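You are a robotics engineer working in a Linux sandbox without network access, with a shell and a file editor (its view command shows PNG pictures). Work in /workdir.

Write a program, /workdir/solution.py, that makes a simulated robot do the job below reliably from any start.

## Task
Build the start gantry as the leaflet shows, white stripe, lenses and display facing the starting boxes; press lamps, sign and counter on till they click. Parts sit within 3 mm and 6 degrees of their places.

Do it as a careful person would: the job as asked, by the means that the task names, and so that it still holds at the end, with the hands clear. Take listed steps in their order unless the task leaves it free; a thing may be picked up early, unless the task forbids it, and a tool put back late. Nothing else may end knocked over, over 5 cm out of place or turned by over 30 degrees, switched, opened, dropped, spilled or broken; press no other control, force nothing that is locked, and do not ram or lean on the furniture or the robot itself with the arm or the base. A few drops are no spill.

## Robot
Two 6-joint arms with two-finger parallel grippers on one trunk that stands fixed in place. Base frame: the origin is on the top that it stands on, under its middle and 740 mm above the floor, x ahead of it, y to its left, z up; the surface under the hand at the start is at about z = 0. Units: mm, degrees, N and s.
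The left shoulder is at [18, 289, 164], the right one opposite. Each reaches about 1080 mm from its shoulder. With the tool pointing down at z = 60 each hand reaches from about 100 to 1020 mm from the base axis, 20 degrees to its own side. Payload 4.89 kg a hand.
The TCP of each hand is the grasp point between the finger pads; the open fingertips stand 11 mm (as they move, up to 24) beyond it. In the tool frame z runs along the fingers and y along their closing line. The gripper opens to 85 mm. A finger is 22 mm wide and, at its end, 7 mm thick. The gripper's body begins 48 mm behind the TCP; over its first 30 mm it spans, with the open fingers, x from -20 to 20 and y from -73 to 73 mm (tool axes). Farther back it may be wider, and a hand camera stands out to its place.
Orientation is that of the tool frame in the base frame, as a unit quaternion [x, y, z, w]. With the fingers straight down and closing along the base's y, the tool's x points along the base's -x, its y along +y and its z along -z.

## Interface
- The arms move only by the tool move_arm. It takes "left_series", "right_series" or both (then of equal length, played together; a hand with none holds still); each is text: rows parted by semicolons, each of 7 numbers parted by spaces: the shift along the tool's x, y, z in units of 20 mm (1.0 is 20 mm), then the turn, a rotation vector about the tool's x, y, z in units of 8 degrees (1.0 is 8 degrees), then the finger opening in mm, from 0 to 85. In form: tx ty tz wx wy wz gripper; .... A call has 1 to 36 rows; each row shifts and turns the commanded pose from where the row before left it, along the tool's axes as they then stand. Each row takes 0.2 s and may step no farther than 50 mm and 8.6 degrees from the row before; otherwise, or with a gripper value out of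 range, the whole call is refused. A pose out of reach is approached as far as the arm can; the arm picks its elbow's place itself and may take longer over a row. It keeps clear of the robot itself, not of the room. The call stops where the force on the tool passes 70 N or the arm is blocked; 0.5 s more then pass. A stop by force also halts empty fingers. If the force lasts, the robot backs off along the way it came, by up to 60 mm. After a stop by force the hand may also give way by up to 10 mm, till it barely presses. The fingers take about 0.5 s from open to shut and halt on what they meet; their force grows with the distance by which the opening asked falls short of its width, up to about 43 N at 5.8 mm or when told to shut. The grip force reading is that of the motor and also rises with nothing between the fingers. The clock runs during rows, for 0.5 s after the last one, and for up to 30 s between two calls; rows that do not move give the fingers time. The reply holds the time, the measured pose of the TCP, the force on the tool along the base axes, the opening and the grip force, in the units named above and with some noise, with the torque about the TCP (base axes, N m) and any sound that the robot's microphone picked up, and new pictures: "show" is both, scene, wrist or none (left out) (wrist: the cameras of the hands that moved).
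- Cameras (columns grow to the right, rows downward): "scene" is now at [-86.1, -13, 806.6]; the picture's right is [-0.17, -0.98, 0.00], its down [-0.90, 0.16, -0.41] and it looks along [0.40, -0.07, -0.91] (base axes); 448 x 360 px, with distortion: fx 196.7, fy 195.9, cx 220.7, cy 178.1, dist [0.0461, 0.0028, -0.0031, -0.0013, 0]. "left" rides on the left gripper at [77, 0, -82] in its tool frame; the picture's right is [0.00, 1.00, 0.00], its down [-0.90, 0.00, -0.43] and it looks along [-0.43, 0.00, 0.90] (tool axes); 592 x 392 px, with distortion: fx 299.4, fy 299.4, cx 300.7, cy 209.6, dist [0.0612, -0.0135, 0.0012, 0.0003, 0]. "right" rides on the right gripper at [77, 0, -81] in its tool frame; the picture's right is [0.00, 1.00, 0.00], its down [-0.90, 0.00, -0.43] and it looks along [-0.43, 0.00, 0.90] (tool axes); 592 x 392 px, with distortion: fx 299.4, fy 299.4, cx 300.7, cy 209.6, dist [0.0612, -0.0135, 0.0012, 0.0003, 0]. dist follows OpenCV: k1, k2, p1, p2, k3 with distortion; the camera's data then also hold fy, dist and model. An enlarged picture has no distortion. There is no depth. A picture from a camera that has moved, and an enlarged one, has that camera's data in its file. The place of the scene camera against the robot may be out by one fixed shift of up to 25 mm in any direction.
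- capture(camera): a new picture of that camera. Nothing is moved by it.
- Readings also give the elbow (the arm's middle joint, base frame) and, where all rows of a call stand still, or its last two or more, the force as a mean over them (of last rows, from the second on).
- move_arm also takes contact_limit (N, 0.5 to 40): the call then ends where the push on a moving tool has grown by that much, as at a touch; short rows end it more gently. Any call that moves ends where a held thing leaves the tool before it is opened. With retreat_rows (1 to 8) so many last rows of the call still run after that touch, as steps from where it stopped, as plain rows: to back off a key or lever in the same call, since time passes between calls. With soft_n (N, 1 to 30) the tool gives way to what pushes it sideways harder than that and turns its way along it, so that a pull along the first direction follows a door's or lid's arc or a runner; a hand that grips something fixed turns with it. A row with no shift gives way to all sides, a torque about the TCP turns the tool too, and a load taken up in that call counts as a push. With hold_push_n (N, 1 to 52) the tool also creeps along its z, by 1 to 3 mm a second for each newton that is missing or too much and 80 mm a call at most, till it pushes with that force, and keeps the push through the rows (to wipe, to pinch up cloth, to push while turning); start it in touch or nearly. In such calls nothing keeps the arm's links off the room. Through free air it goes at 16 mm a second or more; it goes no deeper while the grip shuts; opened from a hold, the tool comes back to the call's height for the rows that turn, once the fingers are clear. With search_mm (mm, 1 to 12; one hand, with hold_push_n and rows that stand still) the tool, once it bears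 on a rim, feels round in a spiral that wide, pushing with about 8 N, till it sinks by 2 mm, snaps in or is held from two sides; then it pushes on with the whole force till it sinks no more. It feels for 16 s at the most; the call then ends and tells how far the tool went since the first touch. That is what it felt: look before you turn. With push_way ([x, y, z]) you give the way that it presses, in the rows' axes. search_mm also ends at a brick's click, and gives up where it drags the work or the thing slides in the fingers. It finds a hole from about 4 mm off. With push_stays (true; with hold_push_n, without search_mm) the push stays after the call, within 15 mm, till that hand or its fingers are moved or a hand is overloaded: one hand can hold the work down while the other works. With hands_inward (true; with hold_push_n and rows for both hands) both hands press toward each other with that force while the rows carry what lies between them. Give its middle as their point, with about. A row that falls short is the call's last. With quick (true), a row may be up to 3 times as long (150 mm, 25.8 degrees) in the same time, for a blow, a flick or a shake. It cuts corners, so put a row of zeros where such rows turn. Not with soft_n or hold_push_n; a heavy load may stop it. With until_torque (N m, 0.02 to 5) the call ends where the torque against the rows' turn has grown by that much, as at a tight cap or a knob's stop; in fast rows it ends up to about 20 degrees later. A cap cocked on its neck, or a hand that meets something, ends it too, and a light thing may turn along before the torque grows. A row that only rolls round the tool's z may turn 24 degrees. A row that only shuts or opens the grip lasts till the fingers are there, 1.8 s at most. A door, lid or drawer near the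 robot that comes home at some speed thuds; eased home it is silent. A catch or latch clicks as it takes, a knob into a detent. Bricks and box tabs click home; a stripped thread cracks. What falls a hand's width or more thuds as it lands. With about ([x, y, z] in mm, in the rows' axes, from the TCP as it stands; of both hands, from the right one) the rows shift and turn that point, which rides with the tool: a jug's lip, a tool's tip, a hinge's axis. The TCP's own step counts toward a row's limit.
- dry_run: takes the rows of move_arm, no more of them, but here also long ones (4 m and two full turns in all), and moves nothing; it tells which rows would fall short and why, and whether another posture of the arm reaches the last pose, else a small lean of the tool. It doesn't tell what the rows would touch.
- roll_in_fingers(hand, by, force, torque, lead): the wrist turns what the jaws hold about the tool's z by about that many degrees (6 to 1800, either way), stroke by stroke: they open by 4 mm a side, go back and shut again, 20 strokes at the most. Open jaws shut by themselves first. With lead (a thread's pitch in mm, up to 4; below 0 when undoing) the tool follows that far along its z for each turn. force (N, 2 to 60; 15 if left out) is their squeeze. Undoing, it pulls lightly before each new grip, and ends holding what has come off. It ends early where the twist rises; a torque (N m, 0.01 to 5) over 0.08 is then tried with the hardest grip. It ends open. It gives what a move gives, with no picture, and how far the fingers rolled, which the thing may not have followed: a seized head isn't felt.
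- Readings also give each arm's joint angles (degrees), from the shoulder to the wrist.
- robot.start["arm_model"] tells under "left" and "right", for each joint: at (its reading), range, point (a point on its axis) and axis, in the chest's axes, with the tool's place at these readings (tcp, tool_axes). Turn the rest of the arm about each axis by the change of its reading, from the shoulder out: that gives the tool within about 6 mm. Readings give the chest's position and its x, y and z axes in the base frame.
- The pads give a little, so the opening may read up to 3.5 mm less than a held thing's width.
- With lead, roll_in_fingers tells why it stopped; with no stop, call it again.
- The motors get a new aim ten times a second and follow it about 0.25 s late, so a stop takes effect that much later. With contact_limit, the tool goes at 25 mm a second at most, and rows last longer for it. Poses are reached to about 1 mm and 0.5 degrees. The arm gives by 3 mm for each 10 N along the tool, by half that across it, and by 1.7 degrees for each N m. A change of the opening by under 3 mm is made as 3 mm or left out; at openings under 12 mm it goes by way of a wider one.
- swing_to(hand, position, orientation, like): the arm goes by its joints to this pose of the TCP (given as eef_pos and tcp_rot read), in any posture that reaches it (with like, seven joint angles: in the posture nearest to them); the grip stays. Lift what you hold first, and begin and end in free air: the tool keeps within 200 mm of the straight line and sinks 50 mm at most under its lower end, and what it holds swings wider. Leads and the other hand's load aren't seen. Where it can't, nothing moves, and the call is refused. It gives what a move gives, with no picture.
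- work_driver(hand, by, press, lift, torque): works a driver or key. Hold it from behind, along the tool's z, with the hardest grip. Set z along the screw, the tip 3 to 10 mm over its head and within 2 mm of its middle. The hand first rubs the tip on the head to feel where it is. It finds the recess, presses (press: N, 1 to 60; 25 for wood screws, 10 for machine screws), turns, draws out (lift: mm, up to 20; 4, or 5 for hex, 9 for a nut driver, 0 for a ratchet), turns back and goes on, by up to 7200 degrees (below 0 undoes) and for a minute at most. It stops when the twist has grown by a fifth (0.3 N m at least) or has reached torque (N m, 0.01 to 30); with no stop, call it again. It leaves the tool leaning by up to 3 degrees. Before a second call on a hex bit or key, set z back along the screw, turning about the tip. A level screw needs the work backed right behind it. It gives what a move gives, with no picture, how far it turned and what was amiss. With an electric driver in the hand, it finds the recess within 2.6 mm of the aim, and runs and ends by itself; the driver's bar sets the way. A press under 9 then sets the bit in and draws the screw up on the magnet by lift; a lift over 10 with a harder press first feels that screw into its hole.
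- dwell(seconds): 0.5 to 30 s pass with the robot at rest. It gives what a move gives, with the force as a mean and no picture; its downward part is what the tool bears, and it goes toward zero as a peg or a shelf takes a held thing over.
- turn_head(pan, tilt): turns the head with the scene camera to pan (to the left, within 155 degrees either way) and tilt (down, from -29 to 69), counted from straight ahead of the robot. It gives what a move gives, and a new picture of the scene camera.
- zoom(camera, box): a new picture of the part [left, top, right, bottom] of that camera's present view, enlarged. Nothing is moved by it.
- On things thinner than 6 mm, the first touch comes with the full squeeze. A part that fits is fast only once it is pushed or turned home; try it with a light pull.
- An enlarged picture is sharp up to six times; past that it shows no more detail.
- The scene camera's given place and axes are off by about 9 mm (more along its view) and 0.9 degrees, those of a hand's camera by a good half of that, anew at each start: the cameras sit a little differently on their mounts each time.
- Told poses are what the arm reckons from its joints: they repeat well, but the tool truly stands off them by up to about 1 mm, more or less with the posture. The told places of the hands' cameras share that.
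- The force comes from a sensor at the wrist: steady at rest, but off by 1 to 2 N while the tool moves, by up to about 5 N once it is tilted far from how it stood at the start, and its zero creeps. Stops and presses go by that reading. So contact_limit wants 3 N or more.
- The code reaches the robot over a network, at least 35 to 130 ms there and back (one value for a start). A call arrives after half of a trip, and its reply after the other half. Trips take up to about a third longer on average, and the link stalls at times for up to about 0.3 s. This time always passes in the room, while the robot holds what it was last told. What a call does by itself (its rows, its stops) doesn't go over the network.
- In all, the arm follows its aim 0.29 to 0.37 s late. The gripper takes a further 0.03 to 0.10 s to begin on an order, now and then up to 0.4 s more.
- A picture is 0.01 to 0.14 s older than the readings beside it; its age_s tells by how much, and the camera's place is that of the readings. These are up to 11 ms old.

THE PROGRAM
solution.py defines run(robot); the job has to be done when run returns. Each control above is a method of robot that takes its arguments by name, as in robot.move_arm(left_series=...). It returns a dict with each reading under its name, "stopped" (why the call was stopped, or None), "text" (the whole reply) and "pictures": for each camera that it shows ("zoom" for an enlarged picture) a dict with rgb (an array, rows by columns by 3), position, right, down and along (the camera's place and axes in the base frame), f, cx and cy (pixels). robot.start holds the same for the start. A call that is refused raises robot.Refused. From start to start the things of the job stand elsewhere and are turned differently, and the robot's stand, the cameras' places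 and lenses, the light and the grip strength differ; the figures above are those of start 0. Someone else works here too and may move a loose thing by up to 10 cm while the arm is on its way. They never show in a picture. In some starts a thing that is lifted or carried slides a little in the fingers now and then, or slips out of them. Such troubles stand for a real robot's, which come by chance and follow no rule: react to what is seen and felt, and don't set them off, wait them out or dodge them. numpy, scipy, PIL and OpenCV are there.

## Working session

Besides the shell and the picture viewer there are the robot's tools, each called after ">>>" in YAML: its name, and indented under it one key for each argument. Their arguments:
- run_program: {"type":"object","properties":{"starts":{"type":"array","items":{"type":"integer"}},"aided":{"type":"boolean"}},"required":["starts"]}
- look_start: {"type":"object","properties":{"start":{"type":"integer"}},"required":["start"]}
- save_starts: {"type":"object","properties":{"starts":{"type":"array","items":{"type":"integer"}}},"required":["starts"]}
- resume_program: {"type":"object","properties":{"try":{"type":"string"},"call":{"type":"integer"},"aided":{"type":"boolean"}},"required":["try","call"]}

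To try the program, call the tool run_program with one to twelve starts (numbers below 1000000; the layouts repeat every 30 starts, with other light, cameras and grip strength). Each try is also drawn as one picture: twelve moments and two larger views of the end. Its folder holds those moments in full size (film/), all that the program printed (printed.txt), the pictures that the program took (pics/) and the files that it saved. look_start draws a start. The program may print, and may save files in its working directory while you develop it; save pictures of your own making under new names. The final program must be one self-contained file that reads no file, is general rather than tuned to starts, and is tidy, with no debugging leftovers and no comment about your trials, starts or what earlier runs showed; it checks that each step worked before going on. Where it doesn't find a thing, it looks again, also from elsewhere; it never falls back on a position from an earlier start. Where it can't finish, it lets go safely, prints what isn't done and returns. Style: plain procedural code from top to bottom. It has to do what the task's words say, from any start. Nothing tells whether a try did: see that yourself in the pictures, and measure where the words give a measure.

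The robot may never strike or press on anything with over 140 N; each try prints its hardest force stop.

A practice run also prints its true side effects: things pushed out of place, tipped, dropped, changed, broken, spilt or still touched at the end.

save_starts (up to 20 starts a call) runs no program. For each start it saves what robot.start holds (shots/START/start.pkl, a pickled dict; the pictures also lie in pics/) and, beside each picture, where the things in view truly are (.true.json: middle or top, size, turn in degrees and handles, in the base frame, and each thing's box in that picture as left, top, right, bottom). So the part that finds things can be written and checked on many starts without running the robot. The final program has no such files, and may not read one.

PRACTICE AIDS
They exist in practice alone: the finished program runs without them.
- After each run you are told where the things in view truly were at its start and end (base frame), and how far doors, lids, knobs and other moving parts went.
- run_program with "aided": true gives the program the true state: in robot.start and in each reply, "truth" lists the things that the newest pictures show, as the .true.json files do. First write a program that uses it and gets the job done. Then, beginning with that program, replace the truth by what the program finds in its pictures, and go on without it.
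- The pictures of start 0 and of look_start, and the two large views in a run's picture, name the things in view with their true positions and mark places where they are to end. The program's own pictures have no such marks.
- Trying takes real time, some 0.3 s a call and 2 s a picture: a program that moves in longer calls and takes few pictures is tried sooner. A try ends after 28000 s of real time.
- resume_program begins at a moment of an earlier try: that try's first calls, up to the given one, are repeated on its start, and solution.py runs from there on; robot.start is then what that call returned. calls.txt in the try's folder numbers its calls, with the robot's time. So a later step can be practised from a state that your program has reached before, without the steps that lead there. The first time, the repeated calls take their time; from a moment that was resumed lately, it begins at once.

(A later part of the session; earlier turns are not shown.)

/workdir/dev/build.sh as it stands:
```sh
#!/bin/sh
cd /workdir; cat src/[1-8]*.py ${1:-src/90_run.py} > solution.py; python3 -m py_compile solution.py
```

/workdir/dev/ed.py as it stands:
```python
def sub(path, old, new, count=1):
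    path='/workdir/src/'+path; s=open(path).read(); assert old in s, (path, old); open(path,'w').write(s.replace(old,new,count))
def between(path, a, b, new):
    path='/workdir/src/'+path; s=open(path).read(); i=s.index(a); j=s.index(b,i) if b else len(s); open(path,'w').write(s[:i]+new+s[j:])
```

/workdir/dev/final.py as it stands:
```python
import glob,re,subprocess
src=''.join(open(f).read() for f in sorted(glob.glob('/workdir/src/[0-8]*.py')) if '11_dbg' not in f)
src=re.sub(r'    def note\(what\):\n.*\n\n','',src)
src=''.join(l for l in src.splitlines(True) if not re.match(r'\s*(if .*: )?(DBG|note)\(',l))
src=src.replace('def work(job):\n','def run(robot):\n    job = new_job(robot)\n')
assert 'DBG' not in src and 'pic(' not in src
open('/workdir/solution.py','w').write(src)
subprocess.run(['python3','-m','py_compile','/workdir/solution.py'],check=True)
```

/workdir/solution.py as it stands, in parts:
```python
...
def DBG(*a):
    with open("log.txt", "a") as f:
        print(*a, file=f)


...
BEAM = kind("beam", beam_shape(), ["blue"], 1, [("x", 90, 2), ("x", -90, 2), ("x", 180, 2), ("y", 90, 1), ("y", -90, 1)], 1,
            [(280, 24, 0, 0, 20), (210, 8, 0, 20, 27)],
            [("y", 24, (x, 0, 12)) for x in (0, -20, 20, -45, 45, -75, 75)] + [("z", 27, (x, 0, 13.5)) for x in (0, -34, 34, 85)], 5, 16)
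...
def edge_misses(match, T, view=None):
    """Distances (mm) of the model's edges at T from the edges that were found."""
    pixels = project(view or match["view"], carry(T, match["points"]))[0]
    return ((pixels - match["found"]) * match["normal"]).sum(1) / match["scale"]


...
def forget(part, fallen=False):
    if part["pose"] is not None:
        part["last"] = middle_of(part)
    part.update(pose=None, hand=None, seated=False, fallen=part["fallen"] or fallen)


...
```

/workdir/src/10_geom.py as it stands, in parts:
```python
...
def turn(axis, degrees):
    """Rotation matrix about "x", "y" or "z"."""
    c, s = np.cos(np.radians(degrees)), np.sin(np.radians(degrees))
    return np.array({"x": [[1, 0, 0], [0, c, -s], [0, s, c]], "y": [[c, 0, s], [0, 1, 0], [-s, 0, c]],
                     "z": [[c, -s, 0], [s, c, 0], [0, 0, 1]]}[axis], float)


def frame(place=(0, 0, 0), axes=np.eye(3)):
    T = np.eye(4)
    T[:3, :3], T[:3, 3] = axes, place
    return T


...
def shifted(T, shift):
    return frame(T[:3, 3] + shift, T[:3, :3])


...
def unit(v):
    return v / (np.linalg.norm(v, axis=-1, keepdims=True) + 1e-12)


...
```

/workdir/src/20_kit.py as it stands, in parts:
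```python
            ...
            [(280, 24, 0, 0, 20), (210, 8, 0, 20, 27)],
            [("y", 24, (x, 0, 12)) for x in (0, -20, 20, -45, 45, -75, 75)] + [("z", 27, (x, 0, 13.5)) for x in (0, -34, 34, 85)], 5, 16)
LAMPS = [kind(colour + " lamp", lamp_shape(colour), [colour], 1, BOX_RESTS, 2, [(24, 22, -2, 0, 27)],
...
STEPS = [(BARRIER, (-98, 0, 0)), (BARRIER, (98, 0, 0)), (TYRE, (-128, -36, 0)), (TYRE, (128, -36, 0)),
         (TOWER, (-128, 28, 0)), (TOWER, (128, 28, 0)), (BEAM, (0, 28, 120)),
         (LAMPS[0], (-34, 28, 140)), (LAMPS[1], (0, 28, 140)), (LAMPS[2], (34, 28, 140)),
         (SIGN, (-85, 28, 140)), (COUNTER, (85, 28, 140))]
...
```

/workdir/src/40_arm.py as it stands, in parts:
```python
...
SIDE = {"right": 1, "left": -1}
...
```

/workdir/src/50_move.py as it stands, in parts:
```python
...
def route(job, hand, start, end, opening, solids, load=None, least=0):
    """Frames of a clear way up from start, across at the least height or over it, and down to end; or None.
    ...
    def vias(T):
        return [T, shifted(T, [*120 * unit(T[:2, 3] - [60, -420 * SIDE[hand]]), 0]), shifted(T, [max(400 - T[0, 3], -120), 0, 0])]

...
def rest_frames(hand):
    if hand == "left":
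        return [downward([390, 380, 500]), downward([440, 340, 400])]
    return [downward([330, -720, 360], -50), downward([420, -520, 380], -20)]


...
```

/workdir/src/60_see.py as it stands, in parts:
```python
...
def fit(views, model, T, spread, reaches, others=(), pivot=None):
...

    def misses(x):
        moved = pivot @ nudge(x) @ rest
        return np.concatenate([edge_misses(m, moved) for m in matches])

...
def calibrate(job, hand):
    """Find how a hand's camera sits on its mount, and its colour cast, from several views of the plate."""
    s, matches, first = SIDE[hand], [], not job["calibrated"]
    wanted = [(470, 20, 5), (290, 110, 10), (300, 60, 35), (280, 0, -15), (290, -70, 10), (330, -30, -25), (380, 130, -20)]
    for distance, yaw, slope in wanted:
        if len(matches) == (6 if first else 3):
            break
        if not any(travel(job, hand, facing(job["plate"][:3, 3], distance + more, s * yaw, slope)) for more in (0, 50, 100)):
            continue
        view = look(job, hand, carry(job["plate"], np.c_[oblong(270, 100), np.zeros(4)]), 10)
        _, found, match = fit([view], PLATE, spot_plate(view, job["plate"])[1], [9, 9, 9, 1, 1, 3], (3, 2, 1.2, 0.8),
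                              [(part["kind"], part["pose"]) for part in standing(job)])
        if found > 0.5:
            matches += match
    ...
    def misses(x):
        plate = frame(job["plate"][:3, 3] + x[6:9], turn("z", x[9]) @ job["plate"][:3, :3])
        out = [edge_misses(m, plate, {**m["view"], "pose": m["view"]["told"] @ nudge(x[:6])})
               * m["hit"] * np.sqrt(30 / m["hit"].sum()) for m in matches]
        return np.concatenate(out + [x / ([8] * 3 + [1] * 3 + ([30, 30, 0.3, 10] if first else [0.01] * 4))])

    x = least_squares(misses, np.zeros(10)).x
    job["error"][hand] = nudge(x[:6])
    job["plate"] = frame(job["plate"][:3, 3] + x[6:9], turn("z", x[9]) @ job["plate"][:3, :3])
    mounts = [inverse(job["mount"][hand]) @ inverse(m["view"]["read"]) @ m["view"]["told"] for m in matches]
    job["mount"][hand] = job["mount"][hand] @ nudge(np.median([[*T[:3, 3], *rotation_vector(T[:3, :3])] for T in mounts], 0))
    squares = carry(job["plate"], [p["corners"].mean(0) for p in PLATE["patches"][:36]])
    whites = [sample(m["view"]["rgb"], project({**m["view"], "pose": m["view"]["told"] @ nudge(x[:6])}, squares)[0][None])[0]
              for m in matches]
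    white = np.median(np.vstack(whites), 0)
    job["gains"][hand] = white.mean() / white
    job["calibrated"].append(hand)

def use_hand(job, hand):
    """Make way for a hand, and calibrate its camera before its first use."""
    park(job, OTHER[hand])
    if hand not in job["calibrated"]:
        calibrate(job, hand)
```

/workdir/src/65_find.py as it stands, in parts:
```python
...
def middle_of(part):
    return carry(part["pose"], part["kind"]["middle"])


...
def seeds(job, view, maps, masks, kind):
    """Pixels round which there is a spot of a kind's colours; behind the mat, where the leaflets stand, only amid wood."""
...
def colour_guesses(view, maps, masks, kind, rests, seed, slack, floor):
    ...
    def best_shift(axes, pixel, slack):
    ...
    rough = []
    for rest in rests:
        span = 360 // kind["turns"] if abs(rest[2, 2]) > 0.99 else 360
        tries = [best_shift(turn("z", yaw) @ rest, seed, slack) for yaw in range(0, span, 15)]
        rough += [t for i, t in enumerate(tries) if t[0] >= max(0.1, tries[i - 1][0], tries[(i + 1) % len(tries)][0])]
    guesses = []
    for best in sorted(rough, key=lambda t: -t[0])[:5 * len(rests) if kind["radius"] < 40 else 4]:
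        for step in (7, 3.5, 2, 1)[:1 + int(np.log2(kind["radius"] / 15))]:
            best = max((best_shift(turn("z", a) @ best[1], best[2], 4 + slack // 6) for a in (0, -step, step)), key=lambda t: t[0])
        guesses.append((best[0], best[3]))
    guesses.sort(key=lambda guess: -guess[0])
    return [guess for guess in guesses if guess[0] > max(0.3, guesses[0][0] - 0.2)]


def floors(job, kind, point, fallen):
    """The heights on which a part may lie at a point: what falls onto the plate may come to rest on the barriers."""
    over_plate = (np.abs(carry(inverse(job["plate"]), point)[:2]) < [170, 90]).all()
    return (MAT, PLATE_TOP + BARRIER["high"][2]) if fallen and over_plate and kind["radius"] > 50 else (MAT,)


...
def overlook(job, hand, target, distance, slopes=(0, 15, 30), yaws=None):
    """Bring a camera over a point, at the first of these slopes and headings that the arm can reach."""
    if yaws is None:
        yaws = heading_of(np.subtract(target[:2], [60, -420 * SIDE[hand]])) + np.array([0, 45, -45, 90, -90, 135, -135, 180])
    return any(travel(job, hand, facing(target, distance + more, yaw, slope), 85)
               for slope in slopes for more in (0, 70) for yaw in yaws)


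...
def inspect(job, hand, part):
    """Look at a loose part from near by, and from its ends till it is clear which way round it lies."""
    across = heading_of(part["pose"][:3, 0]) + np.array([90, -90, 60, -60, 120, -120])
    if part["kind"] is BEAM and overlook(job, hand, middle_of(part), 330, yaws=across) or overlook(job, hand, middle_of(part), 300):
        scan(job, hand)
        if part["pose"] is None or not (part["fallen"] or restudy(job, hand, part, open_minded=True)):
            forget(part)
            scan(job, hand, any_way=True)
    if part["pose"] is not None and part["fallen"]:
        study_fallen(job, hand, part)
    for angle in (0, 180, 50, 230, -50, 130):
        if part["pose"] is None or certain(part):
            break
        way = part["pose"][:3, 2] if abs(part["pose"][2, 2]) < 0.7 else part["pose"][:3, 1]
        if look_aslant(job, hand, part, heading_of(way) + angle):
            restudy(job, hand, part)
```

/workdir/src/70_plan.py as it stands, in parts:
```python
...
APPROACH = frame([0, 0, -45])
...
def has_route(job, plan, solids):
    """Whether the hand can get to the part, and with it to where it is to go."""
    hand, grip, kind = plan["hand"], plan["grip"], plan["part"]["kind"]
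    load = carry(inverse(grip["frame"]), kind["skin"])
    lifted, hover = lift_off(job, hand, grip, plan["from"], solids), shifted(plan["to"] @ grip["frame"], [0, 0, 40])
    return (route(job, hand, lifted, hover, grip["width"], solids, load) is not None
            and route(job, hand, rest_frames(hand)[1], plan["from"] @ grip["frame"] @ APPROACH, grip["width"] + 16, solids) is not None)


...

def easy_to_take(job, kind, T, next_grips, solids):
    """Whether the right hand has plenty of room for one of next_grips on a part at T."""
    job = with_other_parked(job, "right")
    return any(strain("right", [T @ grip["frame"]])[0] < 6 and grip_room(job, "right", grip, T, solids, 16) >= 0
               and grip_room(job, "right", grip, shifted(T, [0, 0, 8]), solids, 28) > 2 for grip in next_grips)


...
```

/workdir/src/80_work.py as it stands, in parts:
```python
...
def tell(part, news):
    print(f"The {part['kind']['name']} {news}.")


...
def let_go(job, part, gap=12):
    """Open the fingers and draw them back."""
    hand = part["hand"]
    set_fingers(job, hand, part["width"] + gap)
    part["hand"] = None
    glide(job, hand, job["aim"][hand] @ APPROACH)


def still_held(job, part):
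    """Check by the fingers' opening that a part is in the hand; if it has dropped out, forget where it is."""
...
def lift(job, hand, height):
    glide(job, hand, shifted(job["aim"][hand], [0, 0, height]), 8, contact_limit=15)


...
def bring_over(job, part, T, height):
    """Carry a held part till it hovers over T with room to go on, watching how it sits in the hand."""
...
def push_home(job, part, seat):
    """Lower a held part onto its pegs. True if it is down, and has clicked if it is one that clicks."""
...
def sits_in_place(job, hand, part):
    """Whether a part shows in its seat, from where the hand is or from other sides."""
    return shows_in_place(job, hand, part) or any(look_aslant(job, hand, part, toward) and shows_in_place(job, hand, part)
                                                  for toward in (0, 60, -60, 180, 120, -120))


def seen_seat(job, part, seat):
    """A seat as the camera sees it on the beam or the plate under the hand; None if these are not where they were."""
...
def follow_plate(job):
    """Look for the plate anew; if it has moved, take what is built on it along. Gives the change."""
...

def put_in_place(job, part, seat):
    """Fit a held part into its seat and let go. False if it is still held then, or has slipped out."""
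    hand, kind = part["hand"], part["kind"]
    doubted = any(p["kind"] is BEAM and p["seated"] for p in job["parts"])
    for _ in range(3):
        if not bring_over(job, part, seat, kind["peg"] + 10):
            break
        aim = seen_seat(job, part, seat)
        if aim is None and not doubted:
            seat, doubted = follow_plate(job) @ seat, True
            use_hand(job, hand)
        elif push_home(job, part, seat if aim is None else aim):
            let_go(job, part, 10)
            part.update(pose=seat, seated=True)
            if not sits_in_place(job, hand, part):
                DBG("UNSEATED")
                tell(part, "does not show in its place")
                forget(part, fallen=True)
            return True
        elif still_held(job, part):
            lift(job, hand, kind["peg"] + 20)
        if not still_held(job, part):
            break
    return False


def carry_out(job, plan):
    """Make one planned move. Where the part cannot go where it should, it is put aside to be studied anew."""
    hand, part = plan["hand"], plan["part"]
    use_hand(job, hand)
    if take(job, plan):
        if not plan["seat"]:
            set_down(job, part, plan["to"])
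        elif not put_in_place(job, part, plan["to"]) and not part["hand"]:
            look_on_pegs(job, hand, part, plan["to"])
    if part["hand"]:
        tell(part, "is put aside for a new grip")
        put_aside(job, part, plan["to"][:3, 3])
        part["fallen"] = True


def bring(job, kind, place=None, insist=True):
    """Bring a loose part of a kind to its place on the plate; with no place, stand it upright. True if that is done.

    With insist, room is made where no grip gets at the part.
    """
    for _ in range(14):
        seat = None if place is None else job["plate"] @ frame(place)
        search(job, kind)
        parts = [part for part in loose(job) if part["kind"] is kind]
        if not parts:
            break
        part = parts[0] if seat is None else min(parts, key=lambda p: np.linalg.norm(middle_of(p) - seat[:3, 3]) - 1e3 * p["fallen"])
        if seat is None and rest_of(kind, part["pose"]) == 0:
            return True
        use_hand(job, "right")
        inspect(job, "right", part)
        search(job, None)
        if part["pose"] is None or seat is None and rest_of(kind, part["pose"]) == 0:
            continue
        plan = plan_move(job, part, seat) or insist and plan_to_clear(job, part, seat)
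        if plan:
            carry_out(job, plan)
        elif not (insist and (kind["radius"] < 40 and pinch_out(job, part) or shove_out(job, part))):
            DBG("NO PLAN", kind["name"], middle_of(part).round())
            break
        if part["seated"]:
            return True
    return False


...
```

```bash
cd /workdir && python3 - <<'E'
exec(open('dev/ed.py').read())
sub('60_see.py','if len(matches) == (6 if first else 3):','if len(matches) == 6:')
sub('60_see.py','([30, 30, 0.3, 10] if first else [0.01] * 4)','([30, 30, 0.3, 10] if first else [1.5, 1.5, 0.3, 0.3])')
sub('60_see.py','''    job["plate"] = frame(job["plate"][:3, 3] + x[6:9], turn("z", x[9]) @ job["plate"][:3, :3])
    mounts''','''    if first:
        job["plate"] = plate_at(x)
    mounts''')
sub('60_see.py','''    def misses(x):
        plate = frame(job["plate"][:3, 3] + x[6:9], turn("z", x[9]) @ job["plate"][:3, :3])
        out = [edge_misses(m, plate, {''','''    def plate_at(x):
        return frame(job["plate"][:3, 3] + x[6:9], turn("z", x[9]) @ job["plate"][:3, :3])

    def misses(x):
        out = [edge_misses(m, plate_at(x), {''')
between('80_work.py','def put_in_place','def carry_out','''def put_in_place(job, part, seat):
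    """Fit a held part into its seat and let go. False if it is still held then, or has slipped out.

    While the beam is not up, a seat that does not show or does not take the part has the plate looked for anew.
    """
    hand, kind = part["hand"], part["kind"]
    trusted = any(p["kind"] is BEAM and p["seated"] for p in job["parts"])
    for _ in range(3):
        if not bring_over(job, part, seat, kind["peg"] + 10):
            break
        aim = seen_seat(job, part, seat)
        if (aim is not None or trusted) and push_home(job, part, seat if aim is None else aim):
            let_go(job, part, 10)
            part.update(pose=seat, seated=True)
            if not sits_in_place(job, hand, part):
                DBG("UNSEATED")
                tell(part, "does not show in its place")
                forget(part, fallen=True)
            return True
        if still_held(job, part):
            lift(job, hand, kind["peg"] + 20)
        if still_held(job, part) and not trusted:
            seat, trusted = follow_plate(job) @ seat, True
            use_hand(job, hand)
        if not still_held(job, part):
            break
    return False


''')
E
cat > dev/left_tail.py <<'E'
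E
sed -n 1,30p dev/mkdrop.sh; cat src/10_geom.py | sed -n 1,30p; cat src/90_run.py; python3 dev/final.py; python3 -m pyflakes solution.py 2>&1 | head; wc solution.py; awk 'length>130' solution.py | wc -l
```

```text
#!/bin/sh
# mkdrop.sh "SEED=..;MOST=..;CHANCE={...}"
cd /workdir; (cat dev/t_all.py; echo "$1"; cat dev/drop_tail.py) > /tmp/t_drop.py; dev/build.sh /tmp/t_drop.py
import functools
import itertools

import cv2
import numpy as np
from scipy.optimize import least_squares
from scipy.spatial.transform import Rotation


# ---------------------------------------------------------------- frames

def turn(axis, degrees):
    """Rotation matrix about "x", "y" or "z"."""
    c, s = np.cos(np.radians(degrees)), np.sin(np.radians(degrees))
    return np.array({"x": [[1, 0, 0], [0, c, -s], [0, s, c]], "y": [[c, 0, s], [0, 1, 0], [-s, 0, c]],
                     "z": [[c, -s, 0], [s, c, 0], [0, 0, 1]]}[axis], float)


def frame(place=(0, 0, 0), axes=np.eye(3)):
    T = np.eye(4)
    T[:3, :3], T[:3, 3] = axes, place
    return T


def nudge(six):
    """Frame from a shift (mm) and a rotation vector (degrees)."""
    return frame(six[:3], cv2.Rodrigues(np.radians(np.array(six[3:], float)))[0])


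def inverse(T):


def run(robot):
    work(new_job(robot))
python3.13: No module named pyflakes
  2075  13703 102304 solution.py
7
```

```bash
cd /workdir && grep -E "^take .* l #" runs/03*/log.txt runs/029*/log.txt | cut -c6-90; cat > dev/unused.py <<'E'
import ast,collections,re
src=open('/workdir/solution.py').read(); tree=ast.parse(src)
loads=collections.Counter(n.id for n in ast.walk(tree) if isinstance(n,ast.Name) and isinstance(n.ctx,ast.Load))
for n in tree.body:
    if isinstance(n,ast.FunctionDef):
        if not loads[n.name] and n.name!='run': print('unused function',n.name)
        st={m.id for m in ast.walk(n) if isinstance(m,ast.Name) and isinstance(m.ctx,ast.Store)}|{a.arg for m in ast.walk(n) if isinstance(m,ast.arguments) for a in m.args}|{m.name for m in ast.walk(n) if isinstance(m,ast.FunctionDef) and m is not n}
        ld={m.id for m in ast.walk(n) if isinstance(m,ast.Name) and isinstance(m.ctx,ast.Load)}
        if st-ld-{'_'}: print(n.name,st-ld-{'_'})
    elif isinstance(n,ast.Assign):
        for m in ast.walk(n):
            if isinstance(m,ast.Name) and isinstance(m.ctx,ast.Store) and not loads[m.id]: print('unused',m.id)
keys=collections.Counter(re.findall(r'"([a-z_]+)"',src)); print([k for k,c in keys.items() if c==1])
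for i,l in enumerate(src.split('\n'),1):
    if len(l)>128: print(i,len(l),l.strip()[:70])
E
python3 dev/unused.py; sh dev/build.sh dev/t_all.py
```

```text
035_start74/log.txt:take green lamp l #101 [596. 165.  11.] 0.84 2.0 2.8 tilt 31 
035_start74/log.txt:take sign l #133 [432. 131.   8.] 0.99 2.0 1.1 tilt 56 
035_start78/log.txt:take sign l #143 [344. 161.   8.] 0.77 3.8 2.3 tilt 42 
036_start93/log.txt:take barrier l #45 [557.  72.  15.] 0.82 1.3 0.6 tilt 16 seat
036_start93/log.txt:take barrier l #59 [564.  74.  15.] 0.88 1.8 0.8 tilt 16 seat
easy_to_take {'kind'}
['barrier', 'tower', 'beam', 'sign', '_eef_pos', '_tcp_rot', '_series', 'stopped', 'position', 'down', 'along', 'fy', 'dist', 'zoom', 'xyz', 'snap']
138 129 return [patch(np.array([[1 - span / 2, height], [span / 2 - 1, height]
238 137 [("y", 24, (x, 0, 12)) for x in (0, -20, 20, -45, 45, -75, 75)] + [("z
565 130 return [T, shifted(T, [*120 * unit(T[:2, 3] - [60, -420 * SIDE[hand]])
1033 131 best = max((best_shift(turn("z", a) @ best[1], best[2], 4 + slack // 6
1185 131 for seed in seeds(job, view, maps, masks, kind) for floor in floors(jo
1325 132 if part["kind"] is BEAM and overlook(job, hand, middle_of(part), 330, 
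1456 136 and route(job, hand, rest_frames(hand)[1], plan["from"] @ grip["frame"
1983 133 part = parts[0] if seat is None else min(parts, key=lambda p: np.linal
2029 131 return [(kind, place) for kind, place in STEPS if all(np.linalg.norm(c
```

```bash
cd /workdir && python3 - <<'E'
exec(open('dev/ed.py').read())
sub('70_plan.py','def easy_to_take(job, kind, T,','def easy_to_take(job, T,')
sub('70_plan.py','easy_to_take(job, kind, T,','easy_to_take(job, T,')
sub('20_kit.py','''            [("y", 24, (x, 0, 12)) for x in (0, -20, 20, -45, 45, -75, 75)] + [("z", 27''','''            [("y", 24, (x, 0, 12)) for x in (0, -20, 20, -45, 45, -75, 75)]
            + [("z", 27''')
sub('50_move.py','''        return [T, shifted(T, [*120 * unit(T[:2, 3] - [60, -420 * SIDE[hand]]), 0]), shifted(T, [max(400 - T[0, 3], -120), 0, 0])]''',
'''        outward = unit(T[:2, 3] - [60, -420 * SIDE[hand]])
        return [T, shifted(T, [*120 * outward, 0]), shifted(T, [max(400 - T[0, 3], -120), 0, 0])]''')
sub('65_find.py','''            best = max((best_shift(turn("z", a) @ best[1], best[2], 4 + slack // 6) for a in (0, -step, step)), key=lambda t: t[0])''',
'''            tries = [best_shift(turn("z", a) @ best[1], best[2], 4 + slack // 6) for a in (0, -step, step)]
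            best = max(tries, key=lambda t: t[0])''')
sub('65_find.py','''                 for seed in seeds(job, view, maps, masks, kind) for floor in floors(''','''                 for seed in seeds(job, view, maps, masks, kind)
                 for floor in floors(''')
sub('65_find.py','''    if part["kind"] is BEAM and overlook(job, hand, middle_of(part), 330, yaws=across) or overlook(job, hand, middle_of(part), 300):''',
'''    middle = middle_of(part)
    if part["kind"] is BEAM and overlook(job, hand, middle, 330, yaws=across) or overlook(job, hand, middle, 300):''')
sub('70_plan.py','''    return (route(job, hand, lifted, hover, grip["width"], solids, load) is not None
            and route(job, hand, rest_frames(hand)[1], plan["from"] @ grip["frame"] @ APPROACH, grip["width"] + 16, solids) is not None)''',
'''    before = plan["from"] @ grip["frame"] @ APPROACH
    return (route(job, hand, lifted, hover, grip["width"], solids, load) is not None
            and route(job, hand, rest_frames(hand)[1], before, grip["width"] + 16, solids) is not None)''')
sub('80_work.py','''        part = parts[0] if seat is None else min(parts, key=lambda p: np.linalg.norm(middle_of(p) - seat[:3, 3]) - 1e3 * p["fallen"])''',
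'''        if seat is not None:
            parts.sort(key=lambda p: (not p["fallen"], np.linalg.norm(middle_of(p) - seat[:3, 3])))
        part = parts[0]''')
sub('80_work.py','''    return [(kind, place) for kind, place in STEPS if all(''','''    return [(kind, place) for kind, place in STEPS
            if all(''')
E
sed -n 30,139p src/10_geom.py; sh dev/build.sh dev/t_all.py
```

```text
def inverse(T):
    return frame(-T[:3, :3].T @ T[:3, 3], T[:3, :3].T)


def carry(T, points):
    return np.asarray(points, float) @ T[:3, :3].T + T[:3, 3]


def shifted(T, shift):
    return frame(T[:3, 3] + shift, T[:3, :3])


def rotation_vector(R):
    return np.degrees(Rotation.from_matrix(R).as_rotvec())


def unit(v):
    return v / (np.linalg.norm(v, axis=-1, keepdims=True) + 1e-12)


def wrap(degrees):
    return (degrees + 180) % 360 - 180


# ---------------------------------------------------------------- shapes

def oblong(width, depth, x=0.0, y=0.0):
    return np.array([[-1, -1], [1, -1], [1, 1], [-1, 1]]) * [width / 2, depth / 2] + [x, y]


def disc(width, x=0.0, y=0.0):
    a = np.linspace(0, 2 * np.pi, 20, endpoint=False)
    return np.c_[np.cos(a), np.sin(a)] * width / 2 * 1.006 + [x, y]


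def solid(outline, low, high, colour, top=None, rounding=0.0, place=np.eye(4), rims=(True, True)):
    """Convex piece between an outline at height low and the same, or top, at height high.

    An edge lists its ends, the normals of its two faces, its rounding, whether it shows only as an outline,
    and how much it counts in telling one pose from another.
    """
    n = len(outline)
    corners = carry(place, np.vstack([np.c_[outline, np.full(n, low)],
                                      np.c_[outline if top is None else top, np.full(n, high)]]))
    faces = [[i, (i + 1) % n, (i + 1) % n + n, i + n] for i in range(n)]
    faces += [list(range(n - 1, -1, -1)), list(range(n, 2 * n))]
    normals = unit(np.array([np.cross(corners[f[1]] - corners[f[0]], corners[f[2]] - corners[f[1]]) for f in faces]))
    edges = []
    for i in range(n):
        j = (i + 1) % n
        edges.append([*corners[i], *corners[i + n], *normals[i], *normals[i - 1], rounding, n > 8 or rounding > 1.7, 1])
        if rims[0]:
            edges.append([*corners[i], *corners[j], *normals[i], *normals[n], rounding, False, 1])
        if rims[1]:
            edges.append([*corners[i + n], *corners[j + n], *normals[i], *normals[n + 1], rounding, False, 1])
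    offsets = np.array([normal @ corners[f[0]] for normal, f in zip(normals, faces)])
    return {"corners": corners, "faces": faces, "normals": normals, "offsets": offsets, "edges": edges,
            "colour": colour}


def patch(outline, height, colour, place=np.eye(4)):
    """Flat mark on a face: a print, the mouth of a socket, or a line."""
    corners = carry(place, np.c_[outline, np.full(len(outline), height)])
    normal = place[:3, 2]
    pairs = zip(corners, np.roll(corners, -1, 0)) if len(corners) > 2 else [corners]
    edges = [[*a, *b, *normal, *normal, 0, False, 3] for a, b in pairs]
    return {"corners": corners, "normal": normal, "edges": edges, "colour": colour}


def skin_points(solids, spacing):
    """Points along the edges and over the side faces of solids."""
    points = []
    for s in solids:
        for face in s["faces"]:
            if len(face) == 4:
                a, b, c, d = s["corners"][face]
                u, v = (np.linspace(0, 1, int(np.linalg.norm(e) / spacing) + 2) for e in (b - a, d - a))
                u, v = u[:, None, None], v[None, :, None]
                points.append(((1 - v) * (a + u * (b - a)) + v * (d + u * (c - d))).reshape(-1, 3))
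    return np.unique(np.vstack(points).round(2), axis=0)


def shape(solids, patches=()):
    corners = np.vstack([s["corners"] for s in solids])
    return {"solids": solids, "patches": list(patches), "corners": corners,
            "low": corners.min(0), "high": corners.max(0),
            "edges": np.array([e for s in solids + list(patches) for e in s["edges"]], float)}


def peg(outline, low, high, chamfer):
    """Upright peg with a chamfered head."""
    middle = outline.mean(0)
    if len(outline) > 4:
        head = middle + (outline - middle) * (1 - chamfer / np.linalg.norm(outline[0] - middle))
    else:
        head = outline - chamfer * np.sign(outline - middle)
    return [solid(outline, low, high - chamfer, "pale"),
            solid(outline, high - chamfer, high, "pale", top=head, rims=(False, True))]


TOP = frame()
FRONT = frame(axes=turn("x", 90))
BACK = frame(axes=turn("z", 180) @ turn("x", 90))
UNDER = frame(axes=turn("x", 180))


def seam(width, depth, height):
    """A line over the sides and the back of a box."""
    return [patch(np.array([[1 - span / 2, height], [span / 2 - 1, height]]), out / 2, "any", frame(axes=turn("z", yaw)) @ FRONT)
            for yaw, span, out in ((90, depth, width), (180, width, depth), (270, depth, width))]
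```

>>> run_program:
  starts: [74,78,93,95,96,97]
  aided: true

```text
start 74: the program ran to its end; ended at 361 s after 203 calls; force stops 0; side effects: none; picture: runs/037_start74/film.png
truly, at the start (base frame, mm): striped barrier middle [92.0, 71.0, 15.0], turned -7.0 degrees; tyre stack middle [420.0, 15.0, 17.0], turned 112.0 degrees; lattice tower middle [363.0, 152.0, 70.0], turned -78.0 degrees; striped barrier middle [454.0, -168.0, 17.0], turned 116.0 degrees; tyre stack middle [118.0, -249.0, 15.0], turned 0.0 degrees; lattice tower middle [425.0, -377.0, 70.0], turned -78.0 degrees; blue gantry beam middle [195.0, -200.0, 16.0], turned -94.0 degrees; red start lamp middle [453.0, -65.0, 13.0], turned 18.0 degrees; yellow start lamp middle [198.0, -13.0, 13.0], turned 157.0 degrees; green start lamp middle [594.0, 168.0, 11.0], turned -136.0 degrees; chequered sign middle [347.0, -331.0, 8.0], turned 83.0 degrees; purple lap counter middle [413.0, -434.0, 11.0], turned 27.0 degrees; gantry leaflet middle [614.0, -125.0, 133.0], turned -90.0 degrees; teal body shell middle [309.0, 340.0, 24.0], turned -93.0 degrees; start plate middle [315.0, -125.0, 19.0], turned -90.0 degrees; red top deck middle [395.0, 450.0, 14.0], turned -90.0 degrees
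truly, at the end (base frame, mm): tyre stack middle [279.0, 3.0, 29.0], turned 165.0 degrees; lattice tower middle [363.0, 152.0, 70.0], turned -78.0 degrees; striped barrier middle [315.0, -27.0, 29.0], turned 90.0 degrees; lattice tower middle [425.0, -377.0, 70.0], turned -78.0 degrees; blue gantry beam middle [195.0, -200.0, 16.0], turned -94.0 degrees; red start lamp middle [250.0, 161.0, 16.0], turned -150.0 degrees; yellow start lamp middle [190.0, 71.0, 16.0], turned -28.0 degrees; green start lamp middle [594.0, 168.0, 11.0], turned -136.0 degrees; purple lap counter middle [413.0, -434.0, 11.0], turned 27.0 degrees; gantry leaflet middle [614.0, -125.0, 133.0], turned -90.0 degrees; teal body shell middle [309.0, 340.0, 24.0], turned -93.0 degrees; red top deck middle [395.0, 450.0, 14.0], turned -90.0 degrees; deck rest middle [395.0, 450.0, 8.0], turned -90.0 degrees; car leaflet middle [614.0, 575.0, 133.0], turned -90.0 degrees; white-spoked kit wheel middle [263.0, 450.0, 19.0], turned 180.0 degrees; start plate middle [315.0, -125.0, 19.0], turned -90.0 degrees
Trouble: the left camera could not be calibrated
Trouble: the left camera could not be calibrated
Trouble: the left camera could not be calibrated
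Not in place: tower, tower, beam, red lamp, yellow lamp, green lamp, sign, lap counter

start 78: the program ran to its end; ended at 881 s after 512 calls; force stops 0; side effects: none; picture: runs/037_start78/film.png
truly, at the start (base frame, mm): striped barrier middle [258.0, 141.0, 17.0], turned -103.0 degrees; tyre stack middle [277.0, 87.0, 17.0], turned 72.0 degrees; lattice tower middle [342.0, 84.0, 70.0], turned -94.0 degrees; striped barrier middle [434.0, -319.0, 17.0], turned 85.0 degrees; tyre stack middle [469.0, -129.0, 17.0], turned -26.0 degrees; lattice tower middle [425.0, -383.0, 70.0], turned -109.0 degrees; blue gantry beam middle [207.0, -173.0, 16.0], turned 87.0 degrees; red start lamp middle [521.0, 161.0, 11.0], turned -164.0 degrees; yellow start lamp middle [128.0, -12.0, 11.0], turned 118.0 degrees; green start lamp middle [384.0, 183.0, 13.0], turned -71.0 degrees; chequered sign middle [440.0, -19.0, 8.0], turned 104.0 degrees; purple lap counter middle [216.0, -422.0, 11.0], turned -156.0 degrees; gantry leaflet middle [614.0, -125.0, 133.0], turned -90.0 degrees; start plate middle [315.0, -125.0, 19.0], turned -90.0 degrees; teal body shell middle [309.0, 340.0, 24.0], turned -93.0 degrees
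truly, at the end (base frame, mm): striped barrier middle [315.0, -27.0, 29.0], turned -90.0 degrees; tyre stack middle [279.0, 3.0, 29.0], turned 124.0 degrees; lattice tower middle [343.0, 3.0, 82.0], turned -90.0 degrees; striped barrier middle [315.0, -223.0, 29.0], turned 90.0 degrees; tyre stack middle [279.0, -253.0, 29.0], turned 34.0 degrees; lattice tower middle [343.0, -253.0, 82.0], turned -90.0 degrees; blue gantry beam middle [344.0, -124.0, 148.0], turned -90.0 degrees; red start lamp middle [342.0, -90.0, 168.0], turned -90.0 degrees; yellow start lamp middle [342.0, -124.0, 168.0], turned -90.0 degrees; green start lamp middle [342.0, -158.0, 168.0], turned -90.0 degrees; chequered sign middle [343.0, -39.0, 177.0], turned 90.0 degrees; purple lap counter middle [344.0, -209.0, 170.0], turned -90.0 degrees
The start gantry is built.

start 93: the program ran to its end; ended at 809 s after 509 calls; force stops 0; side effects: none; picture: runs/037_start93/film.png
truly, at the start (base frame, mm): striped barrier middle [582.0, 93.0, 16.0], turned -43.0 degrees; tyre stack middle [363.0, 18.0, 17.0], turned -163.0 degrees; lattice tower middle [457.0, 75.0, 70.0], turned -122.0 degrees; lattice tower middle [477.0, -412.0, 70.0], turned -108.0 degrees; blue gantry beam middle [124.0, -186.0, 15.0], turned 148.0 degrees; red start lamp middle [259.0, -45.0, 13.0], turned 50.0 degrees; yellow start lamp middle [485.0, -42.0, 13.0], turned -42.0 degrees; green start lamp middle [284.0, 37.0, 13.0], turned -99.0 degrees; chequered sign middle [373.0, -416.0, 8.0], turned -62.0 degrees; purple lap counter middle [470.0, -173.0, 11.0], turned -75.0 degrees; gantry leaflet middle [664.0, -175.0, 133.0], turned -90.0 degrees; start plate middle [365.0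, -175.0, 19.0], turned -90.0 degrees; teal body shell middle [359.0, 290.0, 24.0], turned -93.0 degrees
truly, at the end (base frame, mm): striped barrier middle [365.0, -77.0, 29.0], turned -90.0 degrees; tyre stack middle [329.0, -47.0, 29.0], turned -109.0 degrees; lattice tower middle [393.0, -47.0, 82.0], turned -90.0 degrees; striped barrier middle [365.0, -273.0, 29.0], turned -90.0 degrees; tyre stack middle [329.0, -303.0, 29.0], turned 37.0 degrees; lattice tower middle [393.0, -303.0, 82.0], turned -90.0 degrees; blue gantry beam middle [394.0, -174.0, 148.0], turned -90.0 degrees; red start lamp middle [391.0, -140.0, 168.0], turned -90.0 degrees; yellow start lamp middle [392.0, -174.0, 168.0], turned -90.0 degrees; green start lamp middle [392.0, -208.0, 168.0], turned -90.0 degrees; chequered sign middle [393.0, -89.0, 177.0], turned -90.0 degrees; purple lap counter middle [394.0, -259.0, 170.0], turned -90.0 degrees
The tyre stack slipped out of the fingers.
The yellow lamp is not where it was seen.
The sign slipped out of the fingers.
The start gantry is built.

start 95: the program ran to its end; ended at 735 s after 494 calls; force stops 0; side effects: none; picture: runs/037_start95/film.png
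truly, at the start (base frame, mm): striped barrier middle [380.0, 39.0, 17.0], turned 180.0 degrees; tyre stack middle [198.0, 90.0, 17.0], turned -38.0 degrees; lattice tower middle [430.0, 53.0, 70.0], turned -74.0 degrees; striped barrier middle [435.0, -361.0, 17.0], turned -141.0 degrees; tyre stack middle [543.0, -487.0, 15.0], turned 59.0 degrees; lattice tower middle [438.0, -505.0, 70.0], turned -81.0 degrees; blue gantry beam middle [205.0, -201.0, 16.0], turned -83.0 degrees; red start lamp middle [68.0, -172.0, 11.0], turned 165.0 degrees; yellow start lamp middle [136.0, -286.0, 13.0], turned -106.0 degrees; green start lamp middle [63.0, -96.0, 11.0], turned -83.0 degrees; chequered sign middle [258.0, -432.0, 8.0], turned 145.0 degrees; purple lap counter middle [422.0, -187.0, 11.0], turned -101.0 degrees; gantry leaflet middle [606.0, -198.0, 133.0], turned -91.0 degrees; start plate middle [315.0, -225.0, 19.0], turned -90.0 degrees; teal body shell middle [309.0, 240.0, 24.0], turned -93.0 degrees
truly, at the end (base frame, mm): striped barrier middle [315.0, -127.0, 29.0], turned 90.0 degrees; tyre stack middle [279.0, -97.0, 29.0], turned -7.0 degrees; lattice tower middle [343.0, -97.0, 82.0], turned -90.0 degrees; striped barrier middle [315.0, -323.0, 29.0], turned -90.0 degrees; tyre stack middle [279.0, -353.0, 29.0], turned -7.0 degrees; lattice tower middle [343.0, -353.0, 82.0], turned -90.0 degrees; blue gantry beam middle [343.0, -224.0, 148.0], turned -90.0 degrees; red start lamp middle [341.0, -190.0, 168.0], turned -90.0 degrees; yellow start lamp middle [341.0, -224.0, 168.0], turned -90.0 degrees; green start lamp middle [341.0, -258.0, 168.0], turned -90.0 degrees; chequered sign middle [343.0, -139.0, 177.0], turned 90.0 degrees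; purple lap counter middle [343.0, -309.0, 170.0], turned -90.0 degrees
The start gantry is built.

start 96: the program ran to its end; ended at 856 s after 508 calls; force stops 0; side effects: none; picture: runs/037_start96/film.png
truly, at the start (base frame, mm): striped barrier middle [370.0, -82.0, 17.0], turned -166.0 degrees; tyre stack middle [243.0, -19.0, 17.0], turned -6.0 degrees; lattice tower middle [319.0, 80.0, 70.0], turned -82.0 degrees; striped barrier middle [367.0, -331.0, 17.0], turned 4.0 degrees; lattice tower middle [366.0, -449.0, 70.0], turned -115.0 degrees; blue gantry beam middle [157.0, -276.0, 16.0], turned 98.0 degrees; red start lamp middle [421.0, -217.0, 13.0], turned 159.0 degrees; yellow start lamp middle [405.0, 79.0, 13.0], turned 28.0 degrees; green start lamp middle [318.0, 7.0, 13.0], turned 87.0 degrees; chequered sign middle [455.0, -482.0, 7.0], turned 109.0 degrees; purple lap counter middle [57.0, -150.0, 9.0], turned 157.0 degrees; gantry leaflet middle [564.0, -225.0, 133.0], turned -90.0 degrees; start plate middle [265.0, -225.0, 19.0], turned -90.0 degrees; teal body shell middle [259.0, 240.0, 24.0], turned -93.0 degrees
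truly, at the end (base frame, mm): striped barrier middle [265.0, -127.0, 29.0], turned 90.0 degrees; tyre stack middle [229.0, -97.0, 29.0], turned 23.0 degrees; lattice tower middle [293.0, -96.0, 82.0], turned -90.0 degrees; striped barrier middle [265.0, -323.0, 29.0], turned 90.0 degrees; tyre stack middle [229.0, -353.0, 29.0], turned -109.0 degrees; lattice tower middle [293.0, -353.0, 82.0], turned -90.0 degrees; blue gantry beam middle [293.0, -224.0, 148.0], turned -90.0 degrees; red start lamp middle [291.0, -190.0, 168.0], turned -90.0 degrees; yellow start lamp middle [291.0, -224.0, 168.0], turned -90.0 degrees; green start lamp middle [291.0, -258.0, 168.0], turned -89.0 degrees; chequered sign middle [293.0, -139.0, 177.0], turned 91.0 degrees; purple lap counter middle [293.0, -309.0, 170.0], turned -90.0 degrees
The barrier is not where it was seen.
The start gantry is built.

start 97: the program ran to its end; ended at 765 s after 487 calls; force stops 0; side effects: none; picture: runs/037_start97/film.png
truly, at the start (base frame, mm): striped barrier middle [492.0, 162.0, 17.0], turned -82.0 degrees; tyre stack middle [221.0, -61.0, 17.0], turned -14.0 degrees; lattice tower middle [434.0, 109.0, 70.0], turned -89.0 degrees; striped barrier middle [281.0, -410.0, 17.0], turned 137.0 degrees; tyre stack middle [320.0, -489.0, 17.0], turned 77.0 degrees; lattice tower middle [491.0, -301.0, 70.0], turned -87.0 degrees; blue gantry beam middle [268.0, -105.0, 16.0], turned -92.0 degrees; red start lamp middle [319.0, 154.0, 13.0], turned -38.0 degrees; yellow start lamp middle [475.0, -195.0, 13.0], turned -122.0 degrees; green start lamp middle [491.0, 24.0, 13.0], turned 101.0 degrees; purple lap counter middle [106.0, -118.0, 9.0], turned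 -3.0 degrees; gantry leaflet middle [664.0, -124.0, 133.0], turned -89.0 degrees; teal body shell middle [359.0, 290.0, 24.0], turned -93.0 degrees; start plate middle [365.0, -175.0, 19.0], turned -90.0 degrees
truly, at the end (base frame, mm): striped barrier middle [365.0, -77.0, 29.0], turned -90.0 degrees; tyre stack middle [330.0, -47.0, 29.0], turned 15.0 degrees; lattice tower middle [393.0, -46.0, 82.0], turned -90.0 degrees; striped barrier middle [365.0, -273.0, 29.0], turned 90.0 degrees; tyre stack middle [329.0, -303.0, 29.0], turned 16.0 degrees; lattice tower middle [393.0, -303.0, 82.0], turned -90.0 degrees; blue gantry beam middle [394.0, -174.0, 148.0], turned -90.0 degrees; red start lamp middle [392.0, -140.0, 168.0], turned -90.0 degrees; yellow start lamp middle [392.0, -174.0, 168.0], turned -90.0 degrees; green start lamp middle [392.0, -208.0, 168.0], turned -90.0 degrees; chequered sign middle [394.0, -89.0, 177.0], turned -90.0 degrees; purple lap counter middle [393.0, -259.0, 170.0], turned -90.0 degrees
The start gantry is built.
```

```bash
cd /workdir; ls runs | tail -12; cat runs/037_start74/log.txt | head -60; cat runs/037_start74/printed.txt | head -30
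```

```text
036_start75
036_start79
036_start90
036_start91
036_start93
036_start94
037_start74
037_start78
037_start93
037_start95
037_start96
037_start97
spot beam [ 196. -203.   16.] 0.61 [(257, 0.77), (145, 0.64)]
spot barrier [92. 70. 17.] 0.77 [(496, 0.93)]
spot yellow lamp [198. -14.  16.] 0.89 [(172, 0.99), (36, 0.82), (28, 0.61)]
spot tyre stack [420.  15.  17.] 0.72 [(177, 0.76)]
spot tyre stack [ 119. -249.   17.] 0.66 [(183, 0.75)]
spot tower [364. 152.  70.] 0.91 [(166, 0.79)]
spot barrier [ 455. -169.   17.] 0.74 [(393, 0.92)]
spot red lamp [454. -67.  16.] 0.9 [(170, 0.97), (58, 0.83), (34, 0.65)]
spot green lamp [590. 164.  16.] 0.88 [(178, 0.97), (50, 0.83), (9, 0.53)]
spot lap counter [ 412. -434.   18.] 0.7 [(208, 0.75), (-30, 0.61), (-99, 0.25)]
spot sign [ 346. -333.    8.] 0.61 [(1187, 0.96)]
spot tower [ 425. -383.   70.] 0.49 [(303, 0.89)]
take barrier r #35 [ 454. -169.   16.] 0.88 0.1 0.4 tilt 1 seat
  support #39 0.83 [ 0.1  0.1 -0.1] 0.0
   lower [ 0.   0.  -0.6] 4.1 
  seated #41 barrier 0.88 0.3 0.2
take barrier r #44 [92. 69. 15.] 0.85 0.2 0.2 tilt 0 seat
  support #48 0.85 [-0.5 -0.2 -0.2] -0.0
   lower [ 0.   0.2 -0.4] 3.6 
  seated #50 barrier 0.88 0.9 0.1
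take tyre stack r #53 [420.  14.  17.] 0.78 0.6 2.2 tilt 2 seat
  support #57 0.93 [ 1.  -0.2  0.2] 0.0
   lower [-0.2  0.4 -0.8] 4.4 
  seated #59 tyre stack 0.95 0.8 0.2
take tyre stack r #62 [ 118. -250.   15.] 0.94 0.7 2.5 tilt 17 seat
  support #66 0.84 [0.  0.1 0. ] 0.0
   lower [ 0.5  0.3 -1.5] 3.9 
  seated #68 tyre stack 1.0 0.7 0.5
take red lamp r #71 [453. -66.  13.] 0.95 0.4 2.0 tilt 29 
  set down [-0.3  0.4  0.2] [251. 158.   2.] tilt 59
take yellow lamp r #78 [198. -15.  13.] 0.97 0.7 0.8 tilt 0 
  set down [-0.1 -0.   0.2] [324. 100.  15.] tilt 0
take yellow lamp r #85 [309.  99.  13.] 0.95 0.4 2.4 tilt 44 
  set down [-0.  -0.3 -0. ] [191.  72.   2.] tilt 43
FAILED is BEAM)
    ~~~~~^^^^^^^^^^^^^^^^^^^^^^^^^^^^^^^^^
  File "solution.py", line 2047, in bring
    carry_out(job, plan)
    ~~~~~~~~~^^^^^^^^^^^
  File "solution.py", line 2012, in carry_out
    use_hand(job, hand)
    ~~~~~~~~^^^^^^^^^^^
  File "solution.py", line 908, in use_hand
    calibrate(job, hand)
    ~~~~~~~~~^^^^^^^^^^^
  File "solution.py", line 880, in calibrate
    raise RuntimeError(f"the {hand} camera could not be calibrated")
RuntimeError: the left camera could not be calibrated

FAILED is BEAM)
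    ~~~~~^^^^^^^^^^^^^^^^^^^^^^^^^^^^^^^^^
  File "solution.py", line 2047, in bring
    carry_out(job, plan)
    ~~~~~~~~~^^^^^^^^^^^
  File "solution.py", line 2012, in carry_out
    use_hand(job, hand)
    ~~~~~~~~^^^^^^^^^^^
  File "solution.py", line 908, in use_hand
    calibrate(job, hand)
    ~~~~~~~~~^^^^^^^^^^^
Trouble: the left camera could not be calibrated
Trouble: the left camera could not be calibrated
Trouble: the left camera could not be calibrated
Not in place: tower, tower, beam, red lamp, yellow lamp, green lamp, sign, lap counter
```

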